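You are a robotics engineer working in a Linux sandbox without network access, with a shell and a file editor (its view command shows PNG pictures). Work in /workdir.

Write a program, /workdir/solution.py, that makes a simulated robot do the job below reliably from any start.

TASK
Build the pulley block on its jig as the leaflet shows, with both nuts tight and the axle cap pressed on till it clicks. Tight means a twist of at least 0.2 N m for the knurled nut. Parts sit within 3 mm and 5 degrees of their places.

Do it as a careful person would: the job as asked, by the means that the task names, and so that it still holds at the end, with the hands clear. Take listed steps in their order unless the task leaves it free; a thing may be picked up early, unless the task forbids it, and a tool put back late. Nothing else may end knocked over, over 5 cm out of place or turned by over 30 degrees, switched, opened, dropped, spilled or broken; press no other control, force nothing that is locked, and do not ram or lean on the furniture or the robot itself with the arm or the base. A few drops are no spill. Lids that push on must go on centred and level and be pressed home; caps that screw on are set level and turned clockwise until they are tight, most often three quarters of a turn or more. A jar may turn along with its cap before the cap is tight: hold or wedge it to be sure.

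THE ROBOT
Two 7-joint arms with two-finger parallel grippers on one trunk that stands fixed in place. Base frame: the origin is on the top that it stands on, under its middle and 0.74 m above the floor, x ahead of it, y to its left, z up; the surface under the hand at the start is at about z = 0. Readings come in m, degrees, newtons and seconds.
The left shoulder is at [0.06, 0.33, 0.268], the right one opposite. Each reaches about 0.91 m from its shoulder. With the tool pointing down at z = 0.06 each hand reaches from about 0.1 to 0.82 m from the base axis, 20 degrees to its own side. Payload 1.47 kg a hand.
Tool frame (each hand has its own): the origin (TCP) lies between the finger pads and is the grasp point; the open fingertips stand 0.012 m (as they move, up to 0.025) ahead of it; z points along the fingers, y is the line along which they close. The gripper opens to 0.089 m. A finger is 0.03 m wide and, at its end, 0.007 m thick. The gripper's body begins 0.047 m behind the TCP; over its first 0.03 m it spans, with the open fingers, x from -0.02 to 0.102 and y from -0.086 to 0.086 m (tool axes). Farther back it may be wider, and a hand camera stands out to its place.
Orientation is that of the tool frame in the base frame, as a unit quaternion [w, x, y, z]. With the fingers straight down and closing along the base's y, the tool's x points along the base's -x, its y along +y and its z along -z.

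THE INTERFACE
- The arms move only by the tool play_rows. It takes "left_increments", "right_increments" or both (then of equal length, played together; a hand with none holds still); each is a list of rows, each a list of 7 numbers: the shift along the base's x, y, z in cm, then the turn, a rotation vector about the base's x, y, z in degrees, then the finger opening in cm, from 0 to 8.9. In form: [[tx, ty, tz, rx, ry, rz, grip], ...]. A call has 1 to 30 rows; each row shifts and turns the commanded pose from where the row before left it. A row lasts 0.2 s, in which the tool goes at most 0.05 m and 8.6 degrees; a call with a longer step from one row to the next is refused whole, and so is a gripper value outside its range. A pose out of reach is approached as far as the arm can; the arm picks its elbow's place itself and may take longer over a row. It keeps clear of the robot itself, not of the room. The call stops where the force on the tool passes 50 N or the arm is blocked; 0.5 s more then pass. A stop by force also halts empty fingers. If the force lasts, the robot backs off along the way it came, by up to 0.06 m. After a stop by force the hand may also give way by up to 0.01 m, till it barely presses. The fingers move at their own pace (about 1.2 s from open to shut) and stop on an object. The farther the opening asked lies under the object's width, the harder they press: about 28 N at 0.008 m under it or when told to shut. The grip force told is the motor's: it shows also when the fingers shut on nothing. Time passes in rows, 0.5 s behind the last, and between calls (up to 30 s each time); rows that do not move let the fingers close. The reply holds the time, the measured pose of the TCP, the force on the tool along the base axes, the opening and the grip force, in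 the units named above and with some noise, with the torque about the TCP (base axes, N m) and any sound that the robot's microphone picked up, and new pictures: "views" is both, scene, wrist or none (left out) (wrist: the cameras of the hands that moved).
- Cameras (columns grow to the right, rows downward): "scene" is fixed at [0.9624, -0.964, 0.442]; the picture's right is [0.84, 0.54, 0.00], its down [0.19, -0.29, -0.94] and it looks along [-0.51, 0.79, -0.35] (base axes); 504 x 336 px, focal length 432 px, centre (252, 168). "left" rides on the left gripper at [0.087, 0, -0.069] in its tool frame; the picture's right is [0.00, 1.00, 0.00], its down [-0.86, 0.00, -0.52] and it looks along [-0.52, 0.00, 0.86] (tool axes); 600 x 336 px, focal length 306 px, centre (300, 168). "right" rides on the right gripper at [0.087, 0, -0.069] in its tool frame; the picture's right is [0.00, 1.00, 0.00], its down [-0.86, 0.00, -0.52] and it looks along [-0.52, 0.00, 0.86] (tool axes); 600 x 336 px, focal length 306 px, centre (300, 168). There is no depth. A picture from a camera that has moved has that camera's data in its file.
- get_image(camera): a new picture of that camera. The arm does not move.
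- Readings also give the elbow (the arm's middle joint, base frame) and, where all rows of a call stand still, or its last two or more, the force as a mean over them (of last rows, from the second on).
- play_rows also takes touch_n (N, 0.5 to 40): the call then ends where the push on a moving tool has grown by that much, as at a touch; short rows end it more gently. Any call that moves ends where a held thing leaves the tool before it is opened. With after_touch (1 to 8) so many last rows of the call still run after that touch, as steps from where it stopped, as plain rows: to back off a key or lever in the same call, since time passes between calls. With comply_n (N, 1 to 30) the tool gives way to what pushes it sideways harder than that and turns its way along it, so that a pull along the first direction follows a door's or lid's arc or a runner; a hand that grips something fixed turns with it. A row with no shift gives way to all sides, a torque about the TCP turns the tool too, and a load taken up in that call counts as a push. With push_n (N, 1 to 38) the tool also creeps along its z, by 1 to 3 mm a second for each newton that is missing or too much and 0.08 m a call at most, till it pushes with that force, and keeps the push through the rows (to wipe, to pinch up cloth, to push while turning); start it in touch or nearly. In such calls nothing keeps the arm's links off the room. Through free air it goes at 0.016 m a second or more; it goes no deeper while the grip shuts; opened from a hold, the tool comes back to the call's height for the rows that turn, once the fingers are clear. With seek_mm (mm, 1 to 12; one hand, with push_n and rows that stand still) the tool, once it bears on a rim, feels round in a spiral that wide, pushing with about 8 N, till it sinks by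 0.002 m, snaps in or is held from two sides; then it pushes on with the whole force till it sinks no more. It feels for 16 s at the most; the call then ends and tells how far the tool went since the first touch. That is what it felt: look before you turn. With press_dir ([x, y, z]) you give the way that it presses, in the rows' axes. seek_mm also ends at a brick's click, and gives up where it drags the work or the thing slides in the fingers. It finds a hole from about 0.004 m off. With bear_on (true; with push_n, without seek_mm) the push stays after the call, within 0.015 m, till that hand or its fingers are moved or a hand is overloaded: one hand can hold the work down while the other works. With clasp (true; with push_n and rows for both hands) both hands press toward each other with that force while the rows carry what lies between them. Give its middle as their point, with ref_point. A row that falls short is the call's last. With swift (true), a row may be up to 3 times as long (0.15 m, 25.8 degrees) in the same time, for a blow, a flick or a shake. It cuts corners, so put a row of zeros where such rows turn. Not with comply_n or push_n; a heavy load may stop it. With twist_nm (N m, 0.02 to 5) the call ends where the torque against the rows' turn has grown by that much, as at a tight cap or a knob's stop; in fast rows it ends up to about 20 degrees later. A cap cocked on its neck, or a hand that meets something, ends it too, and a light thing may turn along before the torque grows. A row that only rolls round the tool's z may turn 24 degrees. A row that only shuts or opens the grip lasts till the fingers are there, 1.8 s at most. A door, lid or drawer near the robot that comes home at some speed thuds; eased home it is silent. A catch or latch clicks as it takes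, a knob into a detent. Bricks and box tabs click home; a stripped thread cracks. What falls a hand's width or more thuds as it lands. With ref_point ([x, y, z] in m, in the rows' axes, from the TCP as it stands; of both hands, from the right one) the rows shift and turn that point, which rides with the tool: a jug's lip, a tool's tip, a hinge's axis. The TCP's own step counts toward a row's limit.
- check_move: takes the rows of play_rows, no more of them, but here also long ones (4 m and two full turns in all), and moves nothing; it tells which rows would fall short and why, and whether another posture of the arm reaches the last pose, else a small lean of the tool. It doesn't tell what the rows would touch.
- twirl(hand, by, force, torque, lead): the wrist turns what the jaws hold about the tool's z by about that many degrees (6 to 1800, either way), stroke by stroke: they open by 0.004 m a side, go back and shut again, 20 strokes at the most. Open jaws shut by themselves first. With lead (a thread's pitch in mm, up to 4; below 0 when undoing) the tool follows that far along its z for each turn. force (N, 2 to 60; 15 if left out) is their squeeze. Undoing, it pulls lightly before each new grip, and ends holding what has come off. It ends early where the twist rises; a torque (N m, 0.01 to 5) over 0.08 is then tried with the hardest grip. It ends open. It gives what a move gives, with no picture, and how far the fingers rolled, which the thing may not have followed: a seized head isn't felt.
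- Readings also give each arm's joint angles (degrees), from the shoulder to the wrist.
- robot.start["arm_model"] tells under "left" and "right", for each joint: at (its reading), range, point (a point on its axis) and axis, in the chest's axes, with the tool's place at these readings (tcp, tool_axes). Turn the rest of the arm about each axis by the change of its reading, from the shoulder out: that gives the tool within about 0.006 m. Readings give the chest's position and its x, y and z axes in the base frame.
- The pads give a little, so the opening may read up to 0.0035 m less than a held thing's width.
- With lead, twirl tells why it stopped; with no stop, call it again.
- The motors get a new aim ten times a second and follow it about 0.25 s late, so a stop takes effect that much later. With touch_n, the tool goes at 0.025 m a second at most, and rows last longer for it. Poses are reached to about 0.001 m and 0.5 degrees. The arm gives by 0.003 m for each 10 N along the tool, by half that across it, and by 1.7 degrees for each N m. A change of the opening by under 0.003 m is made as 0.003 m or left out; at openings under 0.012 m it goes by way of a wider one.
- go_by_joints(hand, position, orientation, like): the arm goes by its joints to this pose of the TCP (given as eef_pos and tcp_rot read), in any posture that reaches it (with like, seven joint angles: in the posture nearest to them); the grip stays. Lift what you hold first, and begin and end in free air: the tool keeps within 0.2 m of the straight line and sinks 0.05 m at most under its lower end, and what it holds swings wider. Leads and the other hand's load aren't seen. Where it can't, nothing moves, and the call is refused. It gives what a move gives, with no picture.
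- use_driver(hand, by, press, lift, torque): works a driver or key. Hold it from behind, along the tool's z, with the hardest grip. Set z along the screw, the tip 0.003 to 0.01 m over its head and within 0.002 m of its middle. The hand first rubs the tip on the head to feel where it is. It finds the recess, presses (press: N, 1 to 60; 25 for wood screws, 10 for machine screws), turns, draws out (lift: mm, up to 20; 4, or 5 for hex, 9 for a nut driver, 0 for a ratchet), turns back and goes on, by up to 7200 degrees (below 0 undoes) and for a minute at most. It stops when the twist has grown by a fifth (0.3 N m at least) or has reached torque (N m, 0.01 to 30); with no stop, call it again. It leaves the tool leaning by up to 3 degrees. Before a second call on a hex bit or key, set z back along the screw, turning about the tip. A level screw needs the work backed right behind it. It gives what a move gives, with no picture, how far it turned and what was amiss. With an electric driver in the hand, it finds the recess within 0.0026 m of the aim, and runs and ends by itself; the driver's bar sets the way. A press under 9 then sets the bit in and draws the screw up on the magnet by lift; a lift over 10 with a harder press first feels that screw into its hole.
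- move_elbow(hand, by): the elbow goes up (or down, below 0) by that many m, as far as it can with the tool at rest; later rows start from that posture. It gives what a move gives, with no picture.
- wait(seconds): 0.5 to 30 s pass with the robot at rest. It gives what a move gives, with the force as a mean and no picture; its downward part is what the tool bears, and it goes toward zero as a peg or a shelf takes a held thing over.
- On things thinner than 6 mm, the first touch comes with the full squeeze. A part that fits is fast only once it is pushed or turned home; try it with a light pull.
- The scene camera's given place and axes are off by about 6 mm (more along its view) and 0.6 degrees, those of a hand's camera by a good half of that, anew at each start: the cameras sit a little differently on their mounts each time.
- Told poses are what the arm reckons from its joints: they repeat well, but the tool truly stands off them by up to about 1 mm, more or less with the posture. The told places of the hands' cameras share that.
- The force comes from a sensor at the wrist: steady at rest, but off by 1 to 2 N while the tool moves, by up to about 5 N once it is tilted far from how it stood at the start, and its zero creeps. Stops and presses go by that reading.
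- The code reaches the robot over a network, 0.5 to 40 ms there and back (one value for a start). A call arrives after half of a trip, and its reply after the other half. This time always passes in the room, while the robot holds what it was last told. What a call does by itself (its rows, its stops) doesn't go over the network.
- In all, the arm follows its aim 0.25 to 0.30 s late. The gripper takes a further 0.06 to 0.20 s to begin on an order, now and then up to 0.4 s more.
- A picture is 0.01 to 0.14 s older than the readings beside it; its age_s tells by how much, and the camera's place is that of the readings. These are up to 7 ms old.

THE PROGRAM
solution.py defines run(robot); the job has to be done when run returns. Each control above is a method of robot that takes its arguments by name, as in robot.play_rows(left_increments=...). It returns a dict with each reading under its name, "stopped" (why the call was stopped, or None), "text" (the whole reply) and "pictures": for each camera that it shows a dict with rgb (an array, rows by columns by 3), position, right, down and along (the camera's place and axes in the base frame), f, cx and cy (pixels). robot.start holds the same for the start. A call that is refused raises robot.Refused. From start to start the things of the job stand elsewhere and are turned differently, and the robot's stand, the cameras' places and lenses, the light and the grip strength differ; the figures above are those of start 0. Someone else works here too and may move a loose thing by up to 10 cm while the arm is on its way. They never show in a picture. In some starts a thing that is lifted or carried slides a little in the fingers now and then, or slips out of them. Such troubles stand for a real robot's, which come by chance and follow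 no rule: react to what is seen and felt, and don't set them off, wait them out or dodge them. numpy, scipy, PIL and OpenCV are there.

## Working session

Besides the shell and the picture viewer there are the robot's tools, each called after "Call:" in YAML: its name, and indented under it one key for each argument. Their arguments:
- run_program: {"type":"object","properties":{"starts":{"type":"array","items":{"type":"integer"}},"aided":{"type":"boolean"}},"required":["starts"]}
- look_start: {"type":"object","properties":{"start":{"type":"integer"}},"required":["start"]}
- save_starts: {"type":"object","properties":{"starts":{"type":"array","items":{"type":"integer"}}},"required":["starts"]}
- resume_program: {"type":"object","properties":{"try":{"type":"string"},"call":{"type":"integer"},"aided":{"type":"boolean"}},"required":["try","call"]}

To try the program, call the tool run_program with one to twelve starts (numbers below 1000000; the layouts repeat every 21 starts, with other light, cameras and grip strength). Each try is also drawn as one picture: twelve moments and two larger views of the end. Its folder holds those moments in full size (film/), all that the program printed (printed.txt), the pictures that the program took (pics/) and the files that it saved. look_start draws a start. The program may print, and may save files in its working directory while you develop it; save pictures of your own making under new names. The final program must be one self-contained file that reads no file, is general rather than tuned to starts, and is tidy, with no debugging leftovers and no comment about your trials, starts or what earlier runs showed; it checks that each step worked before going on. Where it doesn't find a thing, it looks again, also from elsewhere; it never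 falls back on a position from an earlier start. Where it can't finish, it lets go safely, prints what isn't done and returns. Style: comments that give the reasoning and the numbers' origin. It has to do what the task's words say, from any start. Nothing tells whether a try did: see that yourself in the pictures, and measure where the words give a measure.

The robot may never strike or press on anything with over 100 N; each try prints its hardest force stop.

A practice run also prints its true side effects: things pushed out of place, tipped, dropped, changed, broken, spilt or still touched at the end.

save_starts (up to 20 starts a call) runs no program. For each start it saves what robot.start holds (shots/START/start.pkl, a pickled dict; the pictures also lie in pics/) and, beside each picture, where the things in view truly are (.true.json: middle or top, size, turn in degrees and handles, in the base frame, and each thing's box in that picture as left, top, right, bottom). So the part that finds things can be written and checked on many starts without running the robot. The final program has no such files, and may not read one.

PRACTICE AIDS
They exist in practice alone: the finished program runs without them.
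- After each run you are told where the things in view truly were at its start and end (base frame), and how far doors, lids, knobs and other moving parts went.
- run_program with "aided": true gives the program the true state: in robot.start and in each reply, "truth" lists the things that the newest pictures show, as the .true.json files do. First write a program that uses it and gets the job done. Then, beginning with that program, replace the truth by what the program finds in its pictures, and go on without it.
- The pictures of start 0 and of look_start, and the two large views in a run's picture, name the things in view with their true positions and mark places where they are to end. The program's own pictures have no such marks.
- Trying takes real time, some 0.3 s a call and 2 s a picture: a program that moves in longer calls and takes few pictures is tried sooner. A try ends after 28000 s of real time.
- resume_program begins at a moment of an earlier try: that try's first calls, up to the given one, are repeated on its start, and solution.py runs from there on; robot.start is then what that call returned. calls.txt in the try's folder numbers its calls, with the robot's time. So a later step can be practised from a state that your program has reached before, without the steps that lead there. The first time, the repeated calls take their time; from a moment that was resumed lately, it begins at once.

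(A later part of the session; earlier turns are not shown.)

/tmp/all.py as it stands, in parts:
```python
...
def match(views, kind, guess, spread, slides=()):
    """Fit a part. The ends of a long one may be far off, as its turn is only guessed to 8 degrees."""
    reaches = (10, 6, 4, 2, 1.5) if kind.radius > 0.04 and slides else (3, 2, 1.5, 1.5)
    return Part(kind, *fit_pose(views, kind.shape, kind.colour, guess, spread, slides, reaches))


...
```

View /workdir/runs/016_start0/film.png

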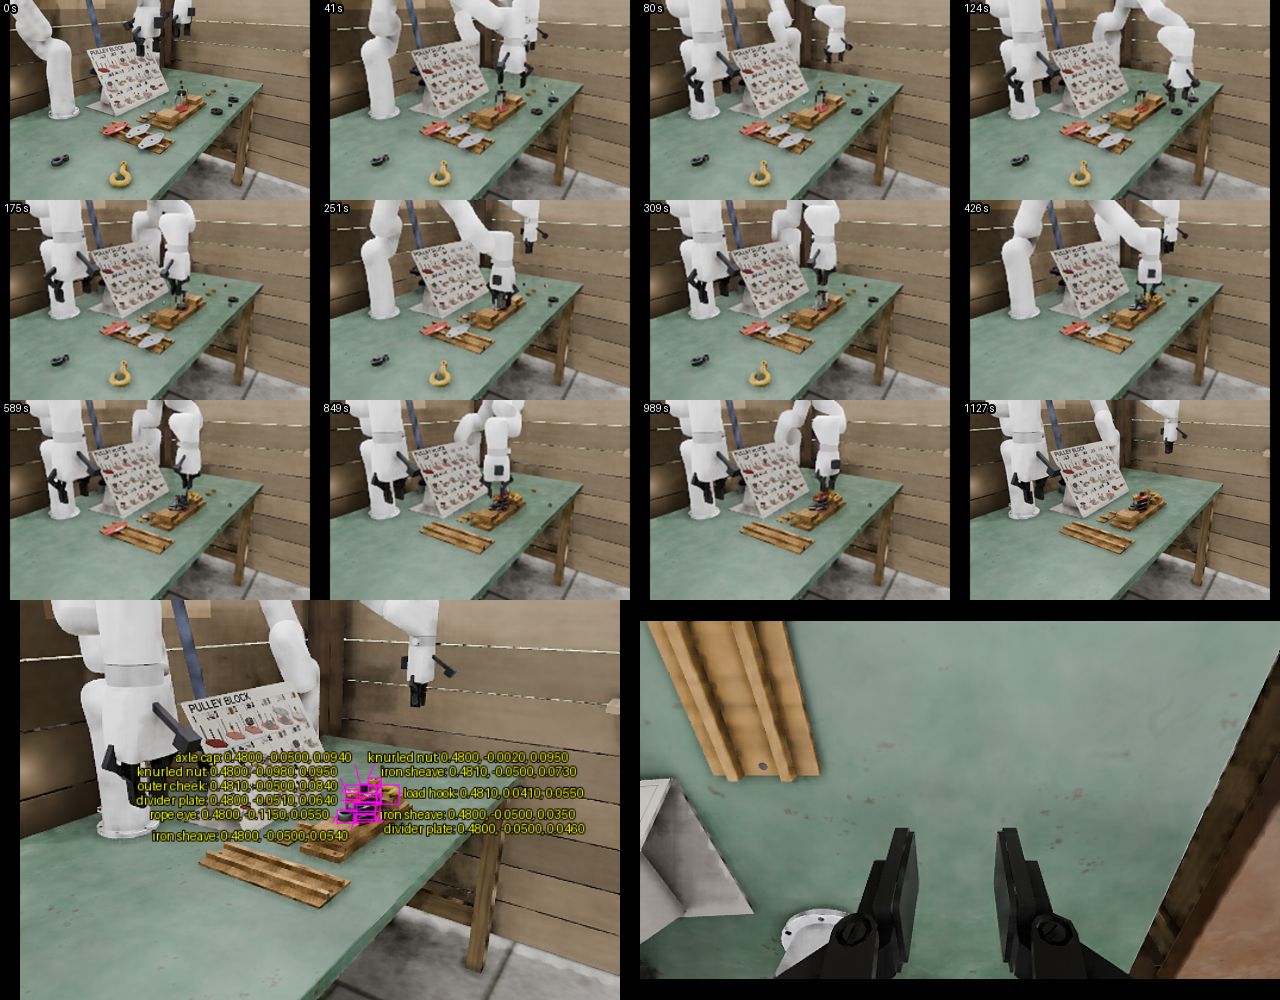

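```bash
cd /workdir; grep -v " pic \| lower " runs/016_start0/log.txt | cut -c1-230 | sed -n 1,200p
```

```text
[29s c18] locate  -> (478.0 -52.0 0.0 y90.0 t0.0)  cpu1.1
[44s c26] calibrate  -> [[ 1.131  2.725 -8.119 -0.028  0.166 -0.107 -0.076] (480.0 -50.2 0.0 y90.0 t0.0) 0.5357]  cpu0.2
[64s c35] calibrate  -> [[ 2.09   0.819 11.311  0.168  0.215 -0.227 -0.085] (479.7 -50.1 0.0 y89.9 t0.0) 0.5174]  cpu0.1
[64s c35] locate  -> (382.0 -156.0 0.0 y-91.0 t0.0)  cpu0.9
[64s c35] locate  -> (444.0 -320.0 0.0 y0.0 t0.0)  cpu0.8
[64s c35] locate  -> (188.0 -26.0 0.0 y4.0 t0.0)  cpu1.1
[64s c35] survey [] -> None 
   divider(525.7 -336.0 19.5 y85.2 t0.0)s0.92
   divider(445.1 -304.7 19.5 y88.0 t0.0)s0.90
   hook(553.6 -521.6 8.0 y-58.4 t0.0)s0.82
   outer cheek(365.6 -335.8 20.0 y88.5 t0.0)s0.80
   sheave(603.8 52.5 7.2 y-0.0 t0.0)s0.76
   sheave(353.6 185.1 7.2 y-0.0 t0.0)s0.75
   sheave(614.2 243.4 7.2 y0.0 t0.0)s0.72
   washer(382.9 -185.1 15.8 y0.0 t0.0)s0.92
   washer(381.8 -125.1 15.8 y0.0 t0.0)s0.91
   nut(479.0 244.6 7.0 y-0.1 t0.0)s0.83
   rope eye(356.5 -572.5 8.0 y77.5 t0.0)s0.59
   nut(479.1 317.0 7.0 y-0.1 t0.0)s0.77
   bush(307.5 270.2 8.0 y-0.5 t0.0)s0.84
   spacer(577.1 338.0 8.0 y0.0 t0.0)s0.85
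   bush(251.7 362.4 8.0 y-0.1 t0.0)s0.77
   bush(500.9 452.0 8.0 y-0.0 t0.0)s0.76
   spacer(353.0 11.7 8.0 y0.2 t0.0)s0.75
   spacer(387.3 399.1 8.0 y-0.0 t0.0)s0.75
   cap(624.9 163.7 7.5 y-0.1 t0.0)s0.69
   spacer(432.9 165.0 8.0 y-0.1 t0.0)s0.74 cpu16.0
[64s c35] ====== 0 bush on the axle at 28 mm
[64s c35] choose [ bush on the axle at 28 mm] -> bush(307.5 270.2 8.0 y-0.5 t0.0)s0.84  cpu0.0
[64s c35] plan_grasp  -> Gleft(307.5 270.2 30.0 y-15.5 t180.0)o27 c0  cpu0.2
[87s c40] study [ [ ] bush [0.307 0.27  0.008] 0.0250] -> [bush(307.8 270.8 8.0 y0.0 t0.0)s0.70]  cpu0.1
[87s c40] plan_grasp  -> Gleft(307.8 270.8 30.0 y-15.0 t180.0)o27 c0  cpu0.2
[94s c45] take  -> None (307.3 270.7 29.3 y-15.1 t179.8) w16.0 F[-0.3  0.   0.3] bush(0.5 0.0 21.3 y-15.1 t179.8)s0.00  cpu0.0
[102s c50] inspect  -> None (479.4 -49.5 160.1 y-89.9 t179.6) w16.0 F[ 0.  -0.3  0. ] bush(0.5 0.0 21.1 y-15.1 t179.8)s0.32  cpu0.1
[112s c54] thread [ (479.6 -49.6 57.1 y-90.1 t179.8) 0.0680] -> -0.0002 (480.2 -49.6 56.9 y-90.3 t179.8) w16.0 F[-0.2 -0.1  0.5] bush(0.5 0.0 21.1 y-15.1 t179.8)s0.32  cpu0.0
[115s c56] attempt [ bush on the axle at 28 mm] -> True  cpu1.5
[115s c56] ====== 1 sheave on the axle at 28 mm
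[115s c56] choose [ sheave on the axle at 28 mm] -> sheave(603.8 52.5 7.2 y-0.0 t0.0)s0.76  cpu0.0
[115s c56] plan_grasp  -> Gleft(603.8 52.5 24.2 y-30.0 t180.0)o62 c0  cpu0.2
[124s c61] study [ [ ] sheave [0.604 0.053 0.007] 0.0250] -> [sheave(602.7 52.5 7.2 y0.0 t0.0)s0.64]  cpu0.1
[124s c61] plan_grasp  -> Gleft(602.7 52.5 24.2 y-30.0 t180.0)o62 c0  cpu0.2
[132s c66] take  -> None (602.7 52.4 25.0 y-29.9 t179.9) w51.5 F[ 0.  -0.1  0.1] sheave(-0.1 0.0 17.8 y-29.9 t179.9)s0.00  cpu0.0
[139s c71] inspect  -> None (479.7 -50.0 160.1 y-90.0 t179.6) w51.5 F[-0.5  0.1 -1.4] sheave(-0.0 0.0 17.5 y-29.9 t179.5)s0.52  cpu0.1
[148s c75] thread [ (479.7 -49.9 52.7 y-90.1 t179.5) 0.0680] -> 0.0000 (479.4 -49.7 52.7 y-90.0 t179.5) w51.5 F[-0.5  0.2  0.7] sheave(-0.0 0.0 17.5 y-29.9 t179.5)s0.52  cpu0.0
[151s c77] attempt [ sheave on the axle at 28 mm] -> True  cpu1.8
[151s c77] ====== 2 spacer on the right stud at 28 mm
[151s c77] choose [ spacer on the right stud at 28 mm] -> spacer(577.1 338.0 8.0 y0.0 t0.0)s0.85  cpu0.0
[151s c77] plan_grasp  -> Gleft(577.1 338.0 31.0 y0.0 t180.0)o26 c0  cpu0.3
[159s c82] study [ [ ] spacer [0.577 0.338 0.008] 0.0250] -> [spacer(577.5 338.4 8.0 y0.0 t0.0)s0.62]  cpu0.1
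[159s c82] plan_grasp  -> Gleft(577.5 338.4 31.0 y0.0 t180.0)o26 c0  cpu0.1
[166s c87] take  -> None (577.8 338.4 31.0 y-0.1 t179.9) w12.8 F[-0.2 -0.2  0.3] spacer(-0.2 0.0 23.0 y-0.1 t179.9)s0.00  cpu0.0
[172s c92] inspect  -> None (479.8 -98.4 160.2 y-90.0 t179.7) w12.8 F[-0.5 -0.2 -0.1] spacer(-0.2 0.0 23.0 y-0.1 t179.9)s0.45  cpu0.1
[181s c95] thread [ (479.6 -98.4 59.0 y-90.1 t179.9) 0.0760] -> -0.0002 (479.6 -98.6 58.8 y-90.0 t179.9) w12.8 F[-0.9  0.7  3.3] spacer(-0.2 0.0 23.0 y-0.1 t179.9)s0.45  cpu0.0
[184s c97] attempt [ spacer on the right stud at 28 mm] -> True  cpu1.5
[184s c97] ====== 3 spacer on the left stud at 28 mm
[184s c97] choose [ spacer on the left stud at 28 mm] -> spacer(353.0 11.7 8.0 y0.2 t0.0)s0.75  cpu0.0
[184s c97] plan_grasp  -> Gleft(353.0 11.7 31.0 y-44.8 t180.0)o26 c0  cpu0.2
[191s c102] study [ [ ] spacer [0.353 0.012 0.008] 0.0250] -> [spacer(353.5 12.1 8.0 y0.0 t0.0)s0.68]  cpu0.1
[191s c102] plan_grasp  -> Gleft(353.5 12.1 31.0 y-45.0 t180.0)o26 c0  cpu0.1
[198s c107] take  -> None (353.7 12.4 31.1 y-44.8 t179.7) w13.6 F[-0.5 -0.1  0.1] spacer(0.1 0.0 23.1 y-44.8 t179.7)s0.00  cpu0.0
[204s c112] inspect  -> None (479.5 -1.9 159.9 y-90.2 t179.9) w13.6 F[-0.5  0.2  0. ] spacer(0.1 0.0 22.8 y-44.8 t179.7)s0.36  cpu0.1
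[214s c116] thread [ (479.9 -2.0 58.8 y-90.1 t179.7) 0.0760] -> 0.0001 (480.0 -2.1 58.9 y-90.0 t179.5) w13.6 F[0.1 0.3 0.6] spacer(0.1 0.0 22.8 y-44.8 t179.7)s0.36  cpu0.0
[218s c118] attempt [ spacer on the left stud at 28 mm] -> True  cpu1.7
[218s c118] ====== 4 divider on the axle at 44 mm
[218s c118] choose [ divider on the axle at 44 mm] -> divider(525.7 -336.0 19.5 y85.2 t0.0)s0.92  cpu0.0
[218s c118] plan_grasp  -> Gright(525.7 -336.0 35.3 y85.2 t180.0)o67 c7  cpu0.0
[228s c124] study [ [ ] divider [ 0.526 -0.336  0.02 ] 0.0250] -> [divider(525.7 -336.1 19.5 y85.4 t0.0)s0.89]  cpu0.4
[228s c124] plan_grasp  -> Gright(525.7 -336.1 35.3 y85.4 t180.0)o67 c4  cpu0.0
[237s c130] take  -> None (525.9 -335.9 39.8 y85.2 t180.0) w57.9 F[ 0.4 -0.1  0.4] divider(-0.2 0.0 20.3 y-0.2 t180.0)s0.00  cpu0.0
[242s c135] inspect  -> None (480.0 -50.1 159.7 y90.0 t179.8) w57.9 F[ 0.1 -0.3 -1.1] divider(-0.1 -0.0 20.3 y-0.4 t179.9)s0.70  cpu0.1
[252s c139] thread [ (480.0 -50.1 65.8 y89.6 t179.9) 0.0600] -> 0.0003 (480.3 -50.0 66.1 y89.7 t180.0) w57.9 F[ 0.  -0.5  0.5] divider(-0.1 -0.0 20.3 y-0.4 t179.9)s0.70  cpu0.0
[254s c141] attempt [ divider on the axle at 44 mm] -> True  cpu1.6
[254s c141] ====== 5 bush on the axle at 47 mm
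[254s c141] choose [ bush on the axle at 47 mm] -> bush(251.7 362.4 8.0 y-0.1 t0.0)s0.77  cpu0.0
[254s c141] plan_grasp  -> Gleft(256.1 363.6 29.5 y14.9 t168.0)o27 c32  cpu0.2
[265s c147] study [ [ ] bush [0.252 0.362 0.008] 0.0250] -> [bush(252.2 362.8 8.0 y0.0 t0.0)s0.71]  cpu0.1
[265s c147] plan_grasp  -> Gleft(256.7 364.0 29.5 y15.0 t168.0)o27 c32  cpu0.1
[272s c152] take  -> None (256.6 363.8 29.7 y14.8 t168.0) w15.7 F[0.  0.5 0.1] bush(0.1 0.0 22.2 y15.1 t168.0)s0.00  cpu0.0
[276s c155] plan_rest [ left bush(0.1 0.0 22.2 y15.1 t168.0)s0.00 0.0157 (306.2 372.0 160.2 y14.8 t168.0)] -> (394.5 330.0 29.7 y0.0 t168.0)  cpu0.3
[288s c163] set_down [] -> None  cpu0.3
[288s c163] attempt [ bush on the axle at 47 mm] -> None  cpu1.3
[288s c163] choose [ bush on the axle at 47 mm] -> bush(390.2 329.4 7.8 y0.0 t0.0)s0.40  cpu0.0
[288s c163] plan_grasp  -> Gleft(390.2 329.4 29.8 y0.0 t180.0)o27 c0  cpu0.1
[294s c168] study [ [ ] bush [0.39  0.329 0.008] 0.0250] -> [bush(390.0 329.3 8.0 y0.0 t0.0)s0.67]  cpu0.1
[294s c168] plan_grasp  -> Gleft(390.0 329.3 30.0 y0.0 t180.0)o27 c0  cpu0.1
[302s c173] take  -> None (389.7 328.7 29.1 y-0.1 t179.8) w15.7 F[-0.1 -0.1  0.1] bush(0.3 0.0 21.1 y-0.1 t179.8)s0.00  cpu0.0
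[309s c178] inspect  -> None (479.9 -49.8 159.4 y-90.2 t179.9) w15.7 F[-0.3  0.3 -0.3] bush(0.3 0.0 20.8 y-0.1 t179.8)s0.34  cpu0.1
[317s c182] thread [ (479.6 -49.7 75.8 y-90.1 t179.8) 0.0490] -> 0.0002 (479.5 -50.1 76.0 y-90.2 t179.4) w15.7 F[0.5 0.3 2.7] bush(0.3 0.0 20.8 y-0.1 t179.8)s0.34  cpu0.0
[320s c184] attempt [ bush on the axle at 47 mm] -> True  cpu1.2
[320s c184] ====== 6 sheave on the axle at 47 mm
[320s c184] choose [ sheave on the axle at 47 mm] -> sheave(353.8 185.6 7.2 y0.1 t0.0)s0.75  cpu0.0
[320s c184] plan_grasp  -> Gleft(353.8 185.6 24.2 y-29.9 t180.0)o62 c0  cpu0.2
[328s c189] study [ [ ] sheave [0.354 0.186 0.007] 0.0250] -> [sheave(353.8 185.8 7.2 y0.0 t0.0)s0.61]  cpu0.1
[328s c189] plan_grasp  -> Gleft(353.8 185.8 24.2 y-30.0 t180.0)o62 c0  cpu0.1
[336s c194] take  -> None (353.5 186.2 24.3 y-30.1 t179.9) w50.9 F[-0.2  0.2 -0.1] sheave(0.5 0.0 17.1 y-30.1 t179.9)s0.00  cpu0.0
[344s c199] inspect  -> None (479.5 -50.0 160.6 y-89.8 t179.8) w50.9 F[ 0.   0.3 -1.4] sheave(0.5 0.0 16.6 y-30.1 t179.9)s0.48  cpu0.1
[352s c203] thread [ (479.7 -49.6 70.8 y-90.1 t179.9) 0.0490] -> 0.0005 (479.9 -49.6 71.3 y-90.4 t179.8) w50.9 F[-0.1  0.4  0.1] sheave(0.5 0.0 16.6 y-30.1 t179.9)s0.48  cpu0.0
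[355s c205] attempt [ sheave on the axle at 47 mm] -> True  cpu1.4
[355s c205] ====== 7 rope eye on the right stud at 47 mm
[355s c205] choose [ rope eye on the right stud at 47 mm] -> rope eye(356.5 -572.5 8.0 y77.5 t0.0)s0.59  cpu0.0
[355s c205] plan_grasp  -> Gright(354.5 -581.6 26.7 y-72.5 t180.0)o42 c1  cpu0.1
[366s c211] study [ [ ] rope eye [ 0.357 -0.572  0.008] 0.0250] -> [rope eye(356.7 -572.5 8.0 y77.7 t0.0)s0.50]  cpu0.4
[366s c211] plan_grasp  -> Gright(354.7 -581.7 26.7 y-72.3 t180.0)o42 c0  cpu0.1
[373s c216] take  -> None (354.2 -581.8 27.1 y-72.2 t179.8) w33.3 F[ 0.2 -0.8 -0.2] rope eye(-8.2 -4.7 19.1 y-149.9 t179.8)s0.00  cpu0.0
[381s c221] inspect  -> None (480.1 -125.4 159.8 y-60.1 t179.8) w33.3 F[ 0.2 -0.2 -1.3] rope eye(-8.2 -4.7 18.9 y-148.8 t179.9)s0.48  cpu0.1
[390s c226] thread [ (480.2 -125.1 73.9 y-58.8 t179.9) 0.0570] -> 0.0004 (480.2 -125.0 74.3 y-59.0 t179.7) w33.3 F[ 0.6 -0.2  3. ] rope eye(-8.2 -4.7 18.9 y-148.8 t179.9)s0.48  cpu0.0
[395s c229] seen_on_pin [ rope eye on the right stud at 47 mm] -> rope eye(479.8 -115.7 55.4 y89.5 t0.0)s0.42  cpu0.1
[395s c229] attempt [ rope eye on the right stud at 47 mm] -> True  cpu1.7
[395s c229] ====== 8 hook on the left stud at 47 mm
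[395s c229] choose [ hook on the left stud at 47 mm] -> hook(553.6 -521.6 8.0 y-58.4 t0.0)s0.82  cpu0.0
[395s c229] plan_grasp  -> Gright(562.8 -515.2 27.0 y-21.4 t180.0)o22 c0  cpu0.1
[404s c234] study [ [ ] hook [ 0.554 -0.522  0.008] 0.0250] -> [hook(553.7 -521.4 8.0 y-58.4 t0.0)s0.78]  cpu0.8
[404s c234] plan_grasp  -> Gright(562.9 -515.0 27.0 y-21.4 t180.0)o22 c0  cpu0.1
[412s c239] take  -> None (562.8 -515.5 27.3 y-21.2 t180.0) w17.3 F[ 0.  -0.8  0.3] hook(-6.4 9.3 19.3 y37.2 t180.0)s0.00  cpu0.0
[419s c244] inspect  -> None (468.7 40.1 159.7 y127.1 t179.8) w17.3 F[ 0.6 -0.5 -2.3] hook(-6.4 10.0 20.4 y34.8 t179.7)s0.54  cpu0.1
[427s c248] thread [ (468.2 40.3 75.5 y124.8 t179.7) 0.0570] -> -0.0012 (468.3 40.9 74.3 y124.7 t179.7) w17.3 F[ 0.2 -0.4 -0.5] hook(-6.4 10.0 20.4 y34.8 t179.7)s0.54  cpu0.0
[432s c251] seen_on_pin [ hook on the left stud at 47 mm] -> hook(481.5 40.8 54.3 y87.9 t0.0)s0.48  cpu0.1
[432s c251] attempt [ hook on the left stud at 47 mm] -> True  cpu2.4
[432s c251] ====== 9 divider on the axle at 63 mm
[432s c251] choose [ divider on the axle at 63 mm] -> divider(445.1 -304.7 19.5 y88.0 t0.0)s0.90  cpu0.0
[432s c251] plan_grasp  -> Gright(445.1 -304.7 35.3 y88.0 t180.0)o67 c7  cpu0.0
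[441s c256] study [ [ ] divider [ 0.445 -0.305  0.02 ] 0.0250] -> [divider(445.2 -304.6 19.5 y88.0 t0.0)s0.87]  cpu0.4
[441s c256] plan_grasp  -> Gright(445.2 -304.6 35.3 y88.0 t180.0)o67 c4  cpu0.0
[449s c262] take  -> None (445.3 -304.8 39.8 y88.1 t179.9) w57.9 F[ 0.4 -0.2  0.3] divider(0.2 0.0 20.3 y0.1 t179.9)s0.00  cpu0.0
[456s c267] inspect  -> None (479.5 -50.2 160.1 y90.0 t179.9) w57.9 F[ 0.6 -0.3 -0.9] divider(0.1 0.0 20.2 y-0.1 t179.7)s0.76  cpu0.1
[464s c271] thread [ (480.0 -50.2 84.7 y89.9 t179.7) 0.0410] -> 0.0002 (479.9 -50.4 84.9 y89.9 t179.7) w57.9 F[ 0.1 -0.6  0.4] divider(0.1 0.0 20.2 y-0.1 t179.7)s0.76  cpu0.0
[467s c273] attempt [ divider on the axle at 63 mm] -> True  cpu1.6
[467s c273] ====== 10 bush on the axle at 66 mm
[467s c273] choose [ bush on the axle at 66 mm] -> bush(500.9 452.0 8.0 y-0.0 t0.0)s0.76  cpu0.0
[467s c273] plan_grasp  -> Gleft(500.9 452.0 30.0 y15.0 t180.0)o27 c0  cpu0.2
[477s c279] study [ [ ] bush [0.501 0.452 0.008] 0.0250] -> [bush(501.4 452.3 8.0 y0.0 t0.0)s0.64]  cpu0.1
[477s c279] plan_grasp  -> Gleft(501.4 452.3 30.0 y15.0 t180.0)o27 c0  cpu0.1
[484s c284] take  -> None (501.5 452.3 30.1 y14.9 t179.9) w16.0 F[-0.3  0.4  0. ] bush(-0.1 0.0 22.1 y14.9 t179.9)s0.00  cpu0.0
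[490s c289] inspect  -> None (479.9 -50.3 159.9 y-90.2 t179.8) w16.0 F[-0.4  0.2 -0.5] bush(-0.1 0.0 21.9 y14.9 t179.9)s0.26  cpu0.1
[497s c293] thread [ (479.6 -50.2 95.9 y-90.1 t179.9) 0.0300] -> 0.0002 (479.7 -50.1 96.1 y-90.2 t179.4) w16.0 F[-0.5 -0.2  2.8] bush(-0.1 0.0 21.9 y14.9 t179.9)s0.26  cpu0.0
[500s c295] attempt [ bush on the axle at 66 mm] -> True  cpu1.4
[500s c295] ====== 11 sheave on the axle at 66 mm
[500s c295] choose [ sheave on the axle at 66 mm] -> sheave(614.2 243.4 7.2 y0.0 t0.0)s0.72  cpu0.0
[500s c295] plan_grasp  -> Gleft(614.2 243.4 24.2 y-15.0 t180.0)o62 c0  cpu0.1
[507s c300] study [ [ ] sheave [0.614 0.243 0.007] 0.0250] -> [sheave(614.4 244.3 7.2 y0.0 t0.0)s0.62]  cpu0.1
[507s c300] plan_grasp  -> Gleft(614.4 244.3 24.2 y-15.0 t180.0)o62 c0  cpu0.1
[515s c305] take  -> None (614.3 244.5 24.5 y-15.1 t180.0) w52.0 F[-0.5  0.3  0.2] sheave(0.1 0.0 17.3 y-15.1 t180.0)s0.00  cpu0.0
[523s c310] inspect  -> None (479.5 -49.9 159.7 y-90.2 t179.6) w52.0 F[ 0.2  0.4 -1.7] sheave(0.1 0.0 17.0 y-15.1 t179.6)s0.48  cpu0.1
[530s c314] thread [ (479.7 -49.8 90.2 y-90.1 t179.6) 0.0300] -> 0.0002 (480.1 -49.9 90.4 y-90.0 t179.5) w52.0 F[-0.5  2.1  3.3] sheave(0.1 0.0 17.0 y-15.1 t179.6)s0.48  cpu0.0
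[533s c316] attempt [ sheave on the axle at 66 mm] -> True  cpu1.4
[533s c316] ====== 12 spacer on the right stud at 66 mm
[533s c316] choose [ spacer on the right stud at 66 mm] -> spacer(387.3 399.1 8.0 y-0.0 t0.0)s0.75  cpu0.0
[533s c316] plan_grasp  -> Gleft(387.3 399.1 31.0 y15.0 t180.0)o26 c0  cpu0.1
[540s c321] study [ [ ] spacer [0.387 0.399 0.008] 0.0250] -> [spacer(387.3 398.9 8.0 y0.0 t0.0)s0.60]  cpu0.1
[540s c321] plan_grasp  -> Gleft(387.3 398.9 31.0 y15.0 t180.0)o26 c0  cpu0.1
[547s c326] take  -> None (387.2 399.0 31.1 y15.2 t179.9) w13.6 F[0.  0.3 0.2] spacer(0.1 0.0 23.1 y15.2 t179.9)s0.00  cpu0.0
[555s c331] inspect  -> None (480.0 -98.0 159.6 y-89.9 t179.7) w13.6 F[ 0.2  0.4 -0.2] spacer(0.1 0.0 22.9 y15.2 t179.9)s0.37  cpu0.1
[561s c334] thread [ (479.6 -97.9 96.9 y-90.1 t179.9) 0.0380] -> -0.0000 (479.9 -98.2 96.9 y-89.8 t179.7) w13.6 F[-0.5  0.9  2.9] spacer(0.1 0.0 22.9 y15.2 t179.9)s0.37  cpu0.0
[564s c336] attempt [ spacer on the right stud at 66 mm] -> True  cpu1.0
[564s c336] ====== 13 spacer on the left stud at 66 mm
[564s c336] choose [ spacer on the left stud at 66 mm] -> spacer(433.6 166.0 8.0 y0.3 t0.0)s0.75  cpu0.0
[564s c336] plan_grasp  -> Gleft(433.6 166.0 31.0 y-29.7 t180.0)o26 c0  cpu0.2
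[571s c341] study [ [ ] spacer [0.434 0.166 0.008] 0.0250] -> [spacer(433.6 166.1 8.0 y0.0 t0.0)s0.71]  cpu0.1
[571s c341] plan_grasp  -> Gleft(433.6 166.1 31.0 y-30.0 t180.0)o26 c0  cpu0.1
[578s c346] take  -> None (433.3 166.4 30.9 y-29.8 t179.9) w13.6 F[-0.2  0.6  0. ] spacer(0.4 0.0 22.9 y-29.8 t179.9)s0.00  cpu0.0
[586s c351] inspect  -> None (479.8 -1.1 159.7 y-89.9 t179.9) w13.6 F[-0.2  0.5 -0.8] spacer(0.4 0.0 23.0 y-29.8 t179.9)s0.48  cpu0.1
[593s c355] thread [ (479.7 -1.7 97.0 y-90.1 t179.9) 0.0380] -> -0.0002 (479.7 -1.9 96.8 y-90.4 t179.8) w13.6 F[-0.2  0.3  2.4] spacer(0.4 0.0 23.0 y-29.8 t179.9)s0.48  cpu0.0
[596s c357] attempt [ spacer on the left stud at 66 mm] -> True  cpu1.3
[596s c357] ====== 14 outer cheek on the axle at 82 mm
[596s c357] choose [ outer cheek on the axle at 82 mm] -> outer cheek(365.6 -335.8 20.0 y88.5 t0.0)s0.80  cpu0.0
[596s c357] plan_grasp  -> Gright(365.6 -335.8 35.3 y88.5 t180.0)o67 c7  cpu0.0
[606s c363] study [ [ ] outer cheek [ 0.366 -0.336  0.02 ] 0.0250] -> [outer cheek(365.7 -335.8 20.0 y88.5 t0.0)s0.84]  cpu0.4
[606s c363] plan_grasp  -> Gright(365.7 -335.8 35.3 y88.5 t180.0)o67 c4  cpu0.0
[615s c369] take  -> None (366.3 -335.8 39.8 y88.5 t180.0) w57.9 F[-0.2 -0.1  0. ] outer cheek(-0.0 0.0 19.8 y0.1 t180.0)s0.00  cpu0.0
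[622s c374] inspect  -> None (479.7 -50.5 159.8 y90.2 t179.8) w57.9 F[ 0.2 -0.1 -1.5] outer cheek(0.1 -0.0 20.1 y-0.1 t179.9)s0.73  cpu0.1
[629s c378] thread [ (480.0 -50.2 104.1 y89.9 t179.9) 0.0220] -> 0.0000 (480.0 -50.2 104.1 y90.2 t179.5) w57.9 F[0.8 0.4 1.3] outer cheek(0.1 -0.0 20.1 y-0.1 t179.9)s0.73  cpu0.0
[631s c380] attempt [ outer cheek on the axle at 82 mm] -> True  cpu1.8
[631s c380] ====== 15 washer on the right stud at 86 mm
[631s c380] choose [ washer on the right stud at 86 mm] -> washer(382.9 -185.1 15.8 y0.0 t0.0)s0.92  cpu0.0
[631s c380] plan_grasp  -> Gright(382.9 -185.1 36.1 y0.0 t180.0)o34 c1  cpu0.3
[640s c385] study [ [ ] washer [ 0.383 -0.185  0.016] 0.0250] -> [washer(382.8 -185.0 15.8 y0.0 t0.0)s0.85]  cpu0.1
[640s c385] plan_grasp  -> Gright(382.8 -185.0 36.1 y0.0 t180.0)o34 c0  cpu0.2
[647s c390] take  -> None (383.1 -185.7 36.7 y0.1 t179.9) w24.0 F[-0.3 -0.3 -0.1] washer(-0.3 0.0 20.9 y0.1 t179.9)s0.00  cpu0.0
[654s c395] inspect  -> None (480.0 -97.7 159.7 y89.8 t179.8) w24.0 F[-0.1 -0.2  0.1] washer(-0.3 0.0 21.1 y0.1 t179.9)s0.80  cpu0.1
[660s c399] thread [ (479.9 -97.9 111.9 y90.0 t179.9) 0.0140] -> -0.0003 (479.9 -97.8 111.6 y90.3 t179.9) w24.0 F[ 1.  -1.1  1.9] washer(-0.3 0.0 21.1 y0.1 t179.9)s0.80  cpu0.0
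[663s c401] attempt [ washer on the right stud at 86 mm] -> True  cpu1.5
[663s c401] ====== 16 washer on the left stud at 86 mm
[663s c401] choose [ washer on the left stud at 86 mm] -> washer(381.8 -125.1 15.8 y0.0 t0.0)s0.91  cpu0.0
[663s c401] plan_grasp  -> Gright(381.8 -125.1 36.1 y-180.0 t180.0)o34 c5  cpu0.4
[671s c406] study [ [ ] washer [ 0.382 -0.125  0.016] 0.0250] -> [washer(382.1 -125.2 15.8 y0.0 t0.0)s0.83]  cpu0.1
[671s c406] plan_grasp  -> Gright(382.1 -125.2 36.1 y180.0 t180.0)o34 c0  cpu0.2
[678s c411] take  -> None (382.4 -124.6 35.6 y179.9 t179.8) w24.0 F[-0.1 -0.1  0.3] washer(0.3 0.0 19.8 y179.9 t179.8)s0.00  cpu0.0
[685s c416] inspect  -> None (480.0 -2.3 160.0 y90.2 t179.7) w24.0 F[-0.2 -0.1 -0.1] washer(0.3 0.0 19.7 y179.9 t179.8)s0.78  cpu0.1
[691s c420] thread [ (480.0 -2.4 110.5 y90.0 t179.8) 0.0140] -> 0.0009 (480.1 -2.0 111.4 y90.1 t179.8) w24.0 F[-0.5 -0.4  0.7] washer(0.3 0.0 19.7 y179.9 t179.8)s0.78  cpu0.0
[693s c422] attempt [ washer on the left stud at 86 mm] -> True  cpu2.2
[693s c422] ====== 17 nut on the right stud at 88 mm
[693s c422] choose [ nut on the right stud at 88 mm] -> nut(479.7 245.1 7.0 y0.6 t0.0)s0.84  cpu0.0
[693s c422] plan_grasp  -> Gleft(479.7 245.1 28.0 y-14.4 t180.0)o38 c0  cpu0.2
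[704s c428] study [ [ ] nut [0.48  0.245 0.007] 0.0250] -> [nut(479.8 245.3 7.0 y0.0 t0.0)s0.67]  cpu0.1
[704s c428] plan_grasp  -> Gleft(479.8 245.3 28.0 y-15.0 t180.0)o38 c0  cpu0.1
[711s c433] take  -> None (479.5 245.7 28.4 y-15.1 t179.8) w26.9 F[-0.4 -0.2 -0.3] nut(0.5 0.0 21.4 y-15.1 t179.8)s0.00  cpu0.0
[718s c438] inspect  -> None (479.6 -97.8 159.5 y-90.2 t179.5) w26.9 F[-0.2  0.5 -0.9] nut(0.5 0.0 20.9 y-15.1 t179.8)s0.47  cpu0.1
[724s c442] thread [ (479.6 -97.7 126.0 y-90.1 t179.8) 0.0059] -> -0.0028 (479.2 -97.6 123.2 y-90.1 t179.8) w26.9 F[ 1.9 -2.4 -2.5] nut(0.5 0.0 20.9 y-15.1 t179.8)s0.47  cpu0.0
[787s c443]    twirl None 1040.0 [[0.4787, -0.0974, 0.1197]]
[850s c445]    twirl None 900.0 [[0.4789, -0.0979, 0.1165]]
```

```bash
cd /workdir; for s in 0 2; do grep -v " pic \|choose\|plan_grasp\|study" runs/016_start$s/log.txt | cut -c1-200 | sed -n '/====== 17/,$p'; done; ls -la --time-style=full-iso runs/016_start0/ | head -8; ls -la --time-style=full-iso runs/016_start{0,2}/{000.pkl,081.pkl,film.png}; cat runs/016_start0/printed.txt
```

```text
[693s c422] ====== 17 nut on the right stud at 88 mm
[708s c431] lower  -> 0.0001 (479.5 245.1 36.1 y-15.1 t179.8) w38.7 F[-0.2  0.3 -0.3] None  cpu0.0
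[711s c433] take  -> None (479.5 245.7 28.4 y-15.1 t179.8) w26.9 F[-0.4 -0.2 -0.3] nut(0.5 0.0 21.4 y-15.1 t179.8)s0.00  cpu0.0
[718s c438] inspect  -> None (479.6 -97.8 159.5 y-90.2 t179.5) w26.9 F[-0.2  0.5 -0.9] nut(0.5 0.0 20.9 y-15.1 t179.8)s0.47  cpu0.1
[722s c440] lower  -> 0.0002 (480.3 -98.0 127.1 y-90.0 t179.6) w26.9 F[ 0.   0.2 -0.5] nut(0.5 0.0 20.9 y-15.1 t179.8)s0.47  cpu0.0
[724s c442] lower  -> -0.0008 (479.2 -97.6 123.2 y-90.1 t179.8) w26.9 F[ 1.9 -2.4 -2.5] nut(0.5 0.0 20.9 y-15.1 t179.8)s0.47  cpu0.0
[724s c442] thread [ (479.6 -97.7 126.0 y-90.1 t179.8) 0.0059] -> -0.0028 (479.2 -97.6 123.2 y-90.1 t179.8) w26.9 F[ 1.9 -2.4 -2.5] nut(0.5 0.0 20.9 y-15.1 t179.8)s0.47  cpu0.0
[787s c443]    twirl None 1040.0 [[0.4787, -0.0974, 0.1197]]
[850s c445]    twirl None 900.0 [[0.4789, -0.0979, 0.1165]]
[896s c447]    twirl the twist at the wrist rose to the torque asked for 278.0 [[0.4789, -0.098, 0.1163]]
[896s c447] tighten [ nut on the right stud at 88 mm] -> None  cpu0.4
[899s c449] seen_on_pin [ nut on the right stud at 88 mm] -> nut(479.6 -98.1 95.0 y89.9 t0.0)s0.64  cpu0.1
[899s c449] attempt [ nut on the right stud at 88 mm] -> True  cpu1.8
[899s c449] ====== 18 nut on the left stud at 88 mm
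[912s c457] lower  -> -0.0003 (478.7 316.5 35.7 y0.1 t180.0) w38.7 F[-0.3  0.  -0.4] None  cpu0.0
[916s c459] take  -> None (478.7 316.6 28.2 y0.1 t179.9) w26.4 F[-0.9  0.3 -0.1] nut(0.2 0.0 21.2 y0.1 t179.9)s0.00  cpu0.0
[922s c464] inspect  -> None (480.0 -1.8 160.1 y-90.0 t179.7) w26.4 F[-0.1  0.4 -1. ] nut(0.2 0.0 21.5 y0.1 t179.9)s0.50  cpu0.1
[925s c466] lower  -> -0.0003 (479.8 -2.0 127.2 y-90.0 t179.7) w26.4 F[-0.4  0.1 -1. ] nut(0.2 0.0 21.5 y0.1 t179.9)s0.50  cpu0.0
[926s c467] lower  -> 0.0003 (479.7 -1.8 124.9 y-90.0 t179.7) w26.4 F[-0.4  0.3 -0.7] nut(0.2 0.0 21.5 y0.1 t179.9)s0.50  cpu0.0
[926s c467] thread [ (479.8 -1.9 126.6 y-90.1 t179.9) 0.0059] -> -0.0017 (479.7 -1.8 124.9 y-90.0 t179.7) w26.4 F[-0.4  0.3 -0.7] nut(0.2 0.0 21.5 y0.1 t179.9)s0.50  cpu0.0
[989s c468]    twirl None 1010.0 [[0.4798, -0.0017, 0.1202]]
[1051s c470]    twirl None 930.0 [[0.4792, -0.0019, 0.1171]]
[1088s c472]    twirl the twist at the wrist rose to the torque asked for 283.0 [[0.4794, -0.0019, 0.1161]]
[1088s c472] tighten [ nut on the left stud at 88 mm] -> None  cpu0.3
[1090s c474] seen_on_pin [ nut on the left stud at 88 mm] -> nut(479.8 -2.1 94.5 y89.9 t0.0)s0.53  cpu0.1
[1090s c474] attempt [ nut on the left stud at 88 mm] -> True  cpu1.7
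[1090s c474] ====== 19 cap on the axle at 86 mm
[1103s c482] lower  -> -0.0005 (625.3 164.9 36.0 y-14.8 t179.8) w29.1 F[-0.2  0.3 -0.2] None  cpu0.0
[1106s c484] take  -> None (625.3 165.0 27.8 y-14.8 t179.8) w17.3 F[-0.1  0.1 -0.2] cap(0.1 0.0 20.3 y-14.8 t179.8)s0.00  cpu0.0
[1113s c489] inspect  -> None (479.4 -49.8 160.0 y-89.9 t179.8) w17.3 F[-0.4  0.3 -0.7] cap(0.1 0.0 20.1 y-14.8 t179.8)s0.37  cpu0.0
[1116s c491] lower  -> -0.0003 (479.5 -49.7 118.3 y-89.9 t179.8) w17.3 F[-0.3 -0.2 -0.4] cap(0.1 0.0 20.1 y-14.8 t179.8)s0.37  cpu0.0
[1117s c492] lower  -> -0.0002 (479.5 -49.7 115.9 y-89.9 t179.8) w17.3 F[ 0.1  0.1 -0.6] cap(0.1 0.0 20.1 y-14.8 t179.8)s0.37  cpu0.0
[1117s c492] thread [ (479.7 -50.0 118.1 y-90.1 t179.8) 0.0055] -> -0.0022 (479.5 -49.7 115.9 y-89.9 t179.8) w17.3 F[ 0.1  0.1 -0.6] cap(0.1 0.0 20.1 y-14.8 t179.8)s0.37  cpu0.0
[1120s c493]    heard snap
[1120s c493] press [ 28 14] -> None (480.0 -51.6 110.7 y-89.9 t179.9) w17.3 F[-12.3   9.4  27.7] cap(0.1 0.0 20.1 y-14.8 t179.8)s0.37 snap cpu0.0
[1123s c495] snap_on [ cap on the axle at 86 mm] -> True  cpu0.0
[1124s c496] attempt [ cap on the axle at 86 mm] -> True  cpu1.6
[663s c397] ====== 17 nut on the right stud at 88 mm
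[679s c406] lower  -> 0.0001 (608.2 317.3 36.1 y-0.1 t179.9) w38.5 F[-0.5 -0.1  0.5] None  cpu0.0
[682s c408] take  -> None (608.1 317.1 27.9 y-0.1 t179.9) w26.6 F[-0.5 -0.3  0.4] nut(-0.2 0.0 20.9 y-0.1 t179.9)s0.00  cpu0.0
[689s c413] inspect  -> None (479.7 1.8 160.1 y-90.0 t179.7) w26.6 F[-0.8 -0.3 -0.2] nut(-0.2 0.0 21.4 y-0.1 t179.9)s0.53  cpu0.1
[692s c415] lower  -> 0.0000 (479.8 1.3 127.4 y-90.0 t179.7) w26.6 F[-0.5 -0.2 -0.6] nut(-0.2 0.0 21.4 y-0.1 t179.9)s0.53  cpu0.0
[693s c416] lower  -> -0.0003 (480.1 1.3 124.2 y-90.0 t179.7) w26.6 F[-0.6  0.  -0.2] nut(-0.2 0.0 21.4 y-0.1 t179.9)s0.53  cpu0.0
[693s c416] thread [ (479.8 1.5 126.5 y-90.1 t179.9) 0.0059] -> -0.0023 (480.1 1.3 124.2 y-90.0 t179.7) w26.6 F[-0.6  0.  -0.2] nut(-0.2 0.0 21.4 y-0.1 t179.9)s0.53  cpu0.0
[756s c417]    twirl None 1010.0 [[0.4791, 0.0018, 0.1196]]
[818s c419]    twirl None 930.0 [[0.4789, 0.0016, 0.1173]]
[865s c421]    twirl the twist at the wrist rose to the torque asked for 304.0 [[0.4798, 0.0021, 0.1169]]
[865s c421] tighten [ nut on the right stud at 88 mm] -> None  cpu0.4
[868s c423] seen_on_pin [ nut on the right stud at 88 mm] -> nut(479.8 1.8 93.7 y89.9 t0.0)s0.57  cpu0.1
[868s c423] attempt [ nut on the right stud at 88 mm] -> True  cpu2.0
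[868s c423] ====== 18 nut on the left stud at 88 mm
[880s c431] lower  -> -0.0001 (365.8 82.6 35.9 y-74.9 t179.8) w39.2 F[-0.5 -0.3  0. ] None  cpu0.0
[884s c433] take  -> None (365.7 82.5 27.6 y-74.9 t179.8) w26.6 F[-0.3  0.   0. ] nut(-0.1 0.0 20.6 y-74.9 t179.8)s0.00  cpu0.0
[889s c438] inspect  -> None (479.8 97.8 159.9 y-90.0 t179.8) w26.6 F[-0.8  0.  -0.5] nut(-0.1 0.0 21.1 y-74.9 t179.8)s0.53  cpu0.1
[893s c440] lower  -> -0.0004 (479.9 97.9 126.7 y-90.0 t179.8) w26.6 F[-0.4 -0.3 -0.4] nut(-0.1 0.0 21.1 y-74.9 t179.8)s0.53  cpu0.0
[893s c441] lower  -> 0.0003 (480.0 97.9 124.5 y-90.0 t179.8) w26.6 F[-0.4 -0.4 -0.3] nut(-0.1 0.0 21.1 y-74.9 t179.8)s0.53  cpu0.0
[893s c441] thread [ (480.0 97.7 126.2 y-90.1 t179.8) 0.0059] -> -0.0017 (480.0 97.9 124.5 y-90.0 t179.8) w26.6 F[-0.4 -0.4 -0.3] nut(-0.1 0.0 21.1 y-74.9 t179.8)s0.53  cpu0.0
[958s c442]    twirl None 1000.0 [[0.4799, 0.0985, 0.1211]]
[1020s c444]    twirl None 900.0 [[0.4797, 0.0987, 0.1196]]
[1058s c446]    twirl the twist at the wrist rose to the torque asked for 309.0 [[0.4798, 0.0978, 0.1178]]
[1058s c446] tighten [ nut on the left stud at 88 mm] -> None  cpu0.4
[1061s c448] seen_on_pin [ nut on the left stud at 88 mm] -> nut(480.0 97.8 94.7 y89.9 t0.0)s0.59  cpu0.0
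[1061s c448] attempt [ nut on the left stud at 88 mm] -> True  cpu2.1
[1061s c448] ====== 19 cap on the axle at 86 mm
[1074s c456] lower  -> -0.0001 (226.8 357.1 39.2 y15.1 t156.0) w29.6 F[-0.4  0.   0.2] None  cpu0.0
[1078s c458] take  -> None (227.3 357.6 30.5 y15.1 t156.0) w17.8 F[-0.6 -0.4  0.3] cap(10.1 0.0 20.7 y16.4 t156.0)s0.00  cpu0.0
[1081s c461] plan_rest [ left cap(10.1 0.0 20.7 y16.4 t156.0)s0.00 0.0178 (247.1 360.7 160.3 y15.0 t156.0)] -> (389.1 360.0 30.5 y0.0 t156.0)  cpu0.2
[1093s c469] set_down [] -> None  cpu0.2
[1093s c469] attempt [ cap on the axle at 86 mm] -> None  cpu1.2
[1103s c477] lower  -> -0.0005 (389.7 359.7 36.0 y0.0 t179.9) w29.6 F[-0.4 -0.1  0.1] None  cpu0.0
[1106s c479] take  -> None (389.9 360.0 27.8 y-0.1 t179.9) w17.8 F[-0.8 -0.3  0.2] cap(-0.2 0.0 20.3 y-0.1 t179.9)s0.00  cpu0.0
[1113s c484] inspect  -> None (480.5 49.3 160.4 y-90.0 t179.6) w17.8 F[-0.5  0.2  0. ] cap(-0.2 0.0 20.3 y-0.1 t179.9)s0.46  cpu0.1
[1116s c486] lower  -> -0.0002 (479.8 49.3 118.6 y-90.0 t179.7) w17.8 F[-0.5  0.1  0.1] cap(-0.2 0.0 20.3 y-0.1 t179.9)s0.46  cpu0.0
[1117s c487] lower  -> 0.0000 (479.7 49.4 116.3 y-90.0 t179.7) w17.8 F[-0.4  0.2  0.1] cap(-0.2 0.0 20.3 y-0.1 t179.9)s0.46  cpu0.0
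[1117s c487] thread [ (479.9 49.5 118.3 y-90.1 t179.9) 0.0055] -> -0.0020 (479.7 49.4 116.3 y-90.0 t179.7) w17.8 F[-0.4  0.2  0.1] cap(-0.2 0.0 20.3 y-0.1 t179.9)s0.46  cpu0.0
[1121s c488]    heard snap
[1121s c488] press [ 28 14] -> None (480.2 48.4 111.0 y-90.2 t180.0) w17.0 F[-13.3   7.2  27.9] cap(-0.2 0.0 20.3 y-0.1 t179.9)s0.46 snap cpu0.0
[1123s c490] snap_on [ cap on the axle at 86 mm] -> True  cpu0.0
[1124s c491] attempt [ cap on the axle at 86 mm] -> True  cpu1.0
total 60260
drwxr-xr-x  4 agent agent    4096 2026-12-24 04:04:41.515141848 +0000 .
drwxr-xr-x 26 agent agent    4096 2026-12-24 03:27:42.731241491 +0000 ..
-rw-r--r--  1 agent agent  311344 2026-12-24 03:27:49.948726656 +0000 000.pkl
-rw-r--r--  1 agent agent  298106 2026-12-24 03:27:52.550227666 +0000 001.pkl
-rw-r--r--  1 agent agent  282377 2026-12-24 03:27:55.778177805 +0000 002.pkl
-rw-r--r--  1 agent agent  291186 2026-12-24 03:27:57.964670447 +0000 003.pkl
-rw-r--r--  1 agent agent  327100 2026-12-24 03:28:02.141175590 +0000 004.pkl
-rw-r--r-- 1 agent agent  311344 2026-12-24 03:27:49.948726656 +0000 runs/016_start0/000.pkl
-rw-r--r-- 1 agent agent  318803 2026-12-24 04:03:16.468124691 +0000 runs/016_start0/081.pkl
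-rw-r--r-- 1 agent agent 1576046 1970-01-01 00:00:00.000000000 +0000 runs/016_start0/film.png
-rw-r--r-- 1 agent agent  351352 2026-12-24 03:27:50.416864782 +0000 runs/016_start2/000.pkl
-rw-r--r-- 1 agent agent  342001 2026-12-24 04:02:54.586695925 +0000 runs/016_start2/081.pkl
-rw-r--r-- 1 agent agent 1629384 1970-01-01 00:00:00.000000000 +0000 runs/016_start2/film.png
The pulley block is built.
t 1126.8 calls 497 pics 82
```

```bash
cd /workdir; cat > dev/wall.py <<'E'
import sys,os,re
for run in sys.argv[1:]:
    d=f'/workdir/runs/{run}/';last=None;out=[];step='survey';want=True
    for l in open(d+'log.txt'):
        m=re.match(r'\[(\d+)s c(\d+)\] (.*)',l)
        if not m: continue
        if '======' in l: nstep=m[3][7:20];want=True
        elif m[3].startswith('pic') and want:
            t=os.path.getmtime(d+f'{int(m[3][4:]):03d}.pkl')
            if last: out.append(f'{step}: sim {int(m[1])-last[1]} wall {t-last[0]:.0f}'); step=nstep
            last=(t,int(m[1]));want=False
    print(run,' | '.join(out))
E
python dev/wall.py 016_start0 016_start2; nproc
```

```text
016_start0 survey: sim 75 wall 74 | 0 bush on the: sim 37 wall 32 | 1 sheave on t: sim 35 wall 35 | 2 spacer on t: sim 32 wall 38 | 3 spacer on t: sim 37 wall 41 | 4 divider on : sim 37 wall 43 | 5 bush on the: sim 63 wall 76 | 6 sheave on t: sim 38 wall 62 | 7 rope eye on: sim 38 wall 61 | 8 hook on the: sim 37 wall 63 | 9 divider on : sim 36 wall 56 | 10 bush on th: sim 30 wall 40 | 11 sheave on : sim 34 wall 47 | 12 spacer on : sim 30 wall 40 | 13 spacer on : sim 35 wall 43 | 14 outer chee: sim 33 wall 38 | 15 washer on : sim 32 wall 57 | 16 washer on : sim 33 wall 40 | 17 nut on the: sim 204 wall 615 | 18 nut on the: sim 191 wall 607
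016_start2 survey: sim 71 wall 68 | 0 bush on the: sim 34 wall 32 | 1 sheave on t: sim 35 wall 36 | 2 spacer on t: sim 34 wall 37 | 3 spacer on t: sim 37 wall 40 | 4 divider on : sim 37 wall 41 | 5 bush on the: sim 34 wall 37 | 6 sheave on t: sim 36 wall 53 | 7 rope eye on: sim 40 wall 59 | 8 hook on the: sim 38 wall 62 | 9 divider on : sim 37 wall 55 | 10 bush on th: sim 31 wall 50 | 11 sheave on : sim 33 wall 50 | 12 spacer on : sim 32 wall 47 | 13 spacer on : sim 33 wall 43 | 14 outer chee: sim 35 wall 44 | 15 washer on : sim 31 wall 40 | 16 washer on : sim 35 wall 51 | 17 nut on the: sim 201 wall 565 | 18 nut on the: sim 194 wall 647
2
```

```bash
cd /workdir; ls -t view | head -80 | tr '\n' ' '; ls runs
```

```text
a.png nut.png hook.png b.png m5.png m4.png m3.png m2.png m1.png m0.png 003_start0
004_start0
005_start0
006_start0
007_start0
007_start21
008_start0
008_start21
008_start42
008_start63
009_start5
010_start5
011_start5
012_start5
013_start5
014_start84
015_start22
015_start28
015_start30
015_start32
015_start35
015_start40
016_start0
016_start2
```

```bash
cd /workdir; ls . dev runs/003_start0 runs/003_start0/pics runs/004_start0/pics | tr '\n' ' ' | cut -c1-3000
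```

```text
.: NOTES.md __pycache__ dev pics runs shots solution.py src start0 view  dev: ba0.py base0.py c1.py c2.py c3.py c4.py c5.py c6.py c7.py cal.pkl cal0.pkl ef.py exp11.py exp14.py exp15.py exp9.py exp_common.py fk.py lay.py mk.sh mont.py sum8.py t.py u.py v.py wall.py wrap.py x_survey.py  runs/003_start0: calls.txt film film.png leaf00.pkl leaf01.pkl leaf02.pkl leaf10.pkl leaf11.pkl leaf12.pkl leaf20.pkl leaf21.pkl leaf22.pkl leaf_all.pkl pics printed.txt solution.py  runs/003_start0/pics: 000_left.json 000_left.png 000_right.json 000_right.png 000_scene.json 000_scene.png 005_left.json 005_left.png 007_left.json 007_left.png 009_left.json 009_left.png 012_left.json 012_left.png 014_left.json 014_left.png 016_left.json 016_left.png 018_left.json 018_left.png 021_left.json 021_left.png 023_left.json 023_left.png 025_left.json 025_left.png  runs/004_start0/pics: 000_left.json 000_left.png 000_right.json 000_right.png 000_scene.json 000_scene.png 006_right.json 006_right.png 010_right.json 010_right.png 015_right.json 015_right.png 019_right.json 019_right.png 024_right.json 024_right.png 029_right.json 029_right.png 034_right.json 034_right.png 039_right.json 039_right.png 044_right.json 044_right.png 048_right.json 048_right.png 053_right.json 053_right.png 058_right.json 058_right.png 065_left.json 065_left.png 069_left.json 069_left.png 074_left.json 074_left.png 079_left.json 079_left.png 084_left.json 084_left.png 088_left.json 088_left.png 093_left.json 093_left.png 098_left.json 098_left.png 103_left.json 103_left.png 108_left.json 108_left.png 114_left.json 114_left.png 119_left.json 119_left.png 121_left.json 121_left.png 123_left.json 123_left.png 
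```

```bash
cd /workdir; python - <<'E'
import cv2,numpy as np
fs=['005','007','009','012','014','016']
I=[cv2.imread(f'/workdir/runs/003_start0/pics/{f}_left.png') for f in fs]
M=np.vstack([np.hstack(I[i:i+2]) for i in (0,2,4)])
cv2.imwrite('/workdir/view/a.png',cv2.resize(M,None,fx=1.3,fy=1.3,interpolation=cv2.INTER_CUBIC))
E
```

```text
(no output)
```

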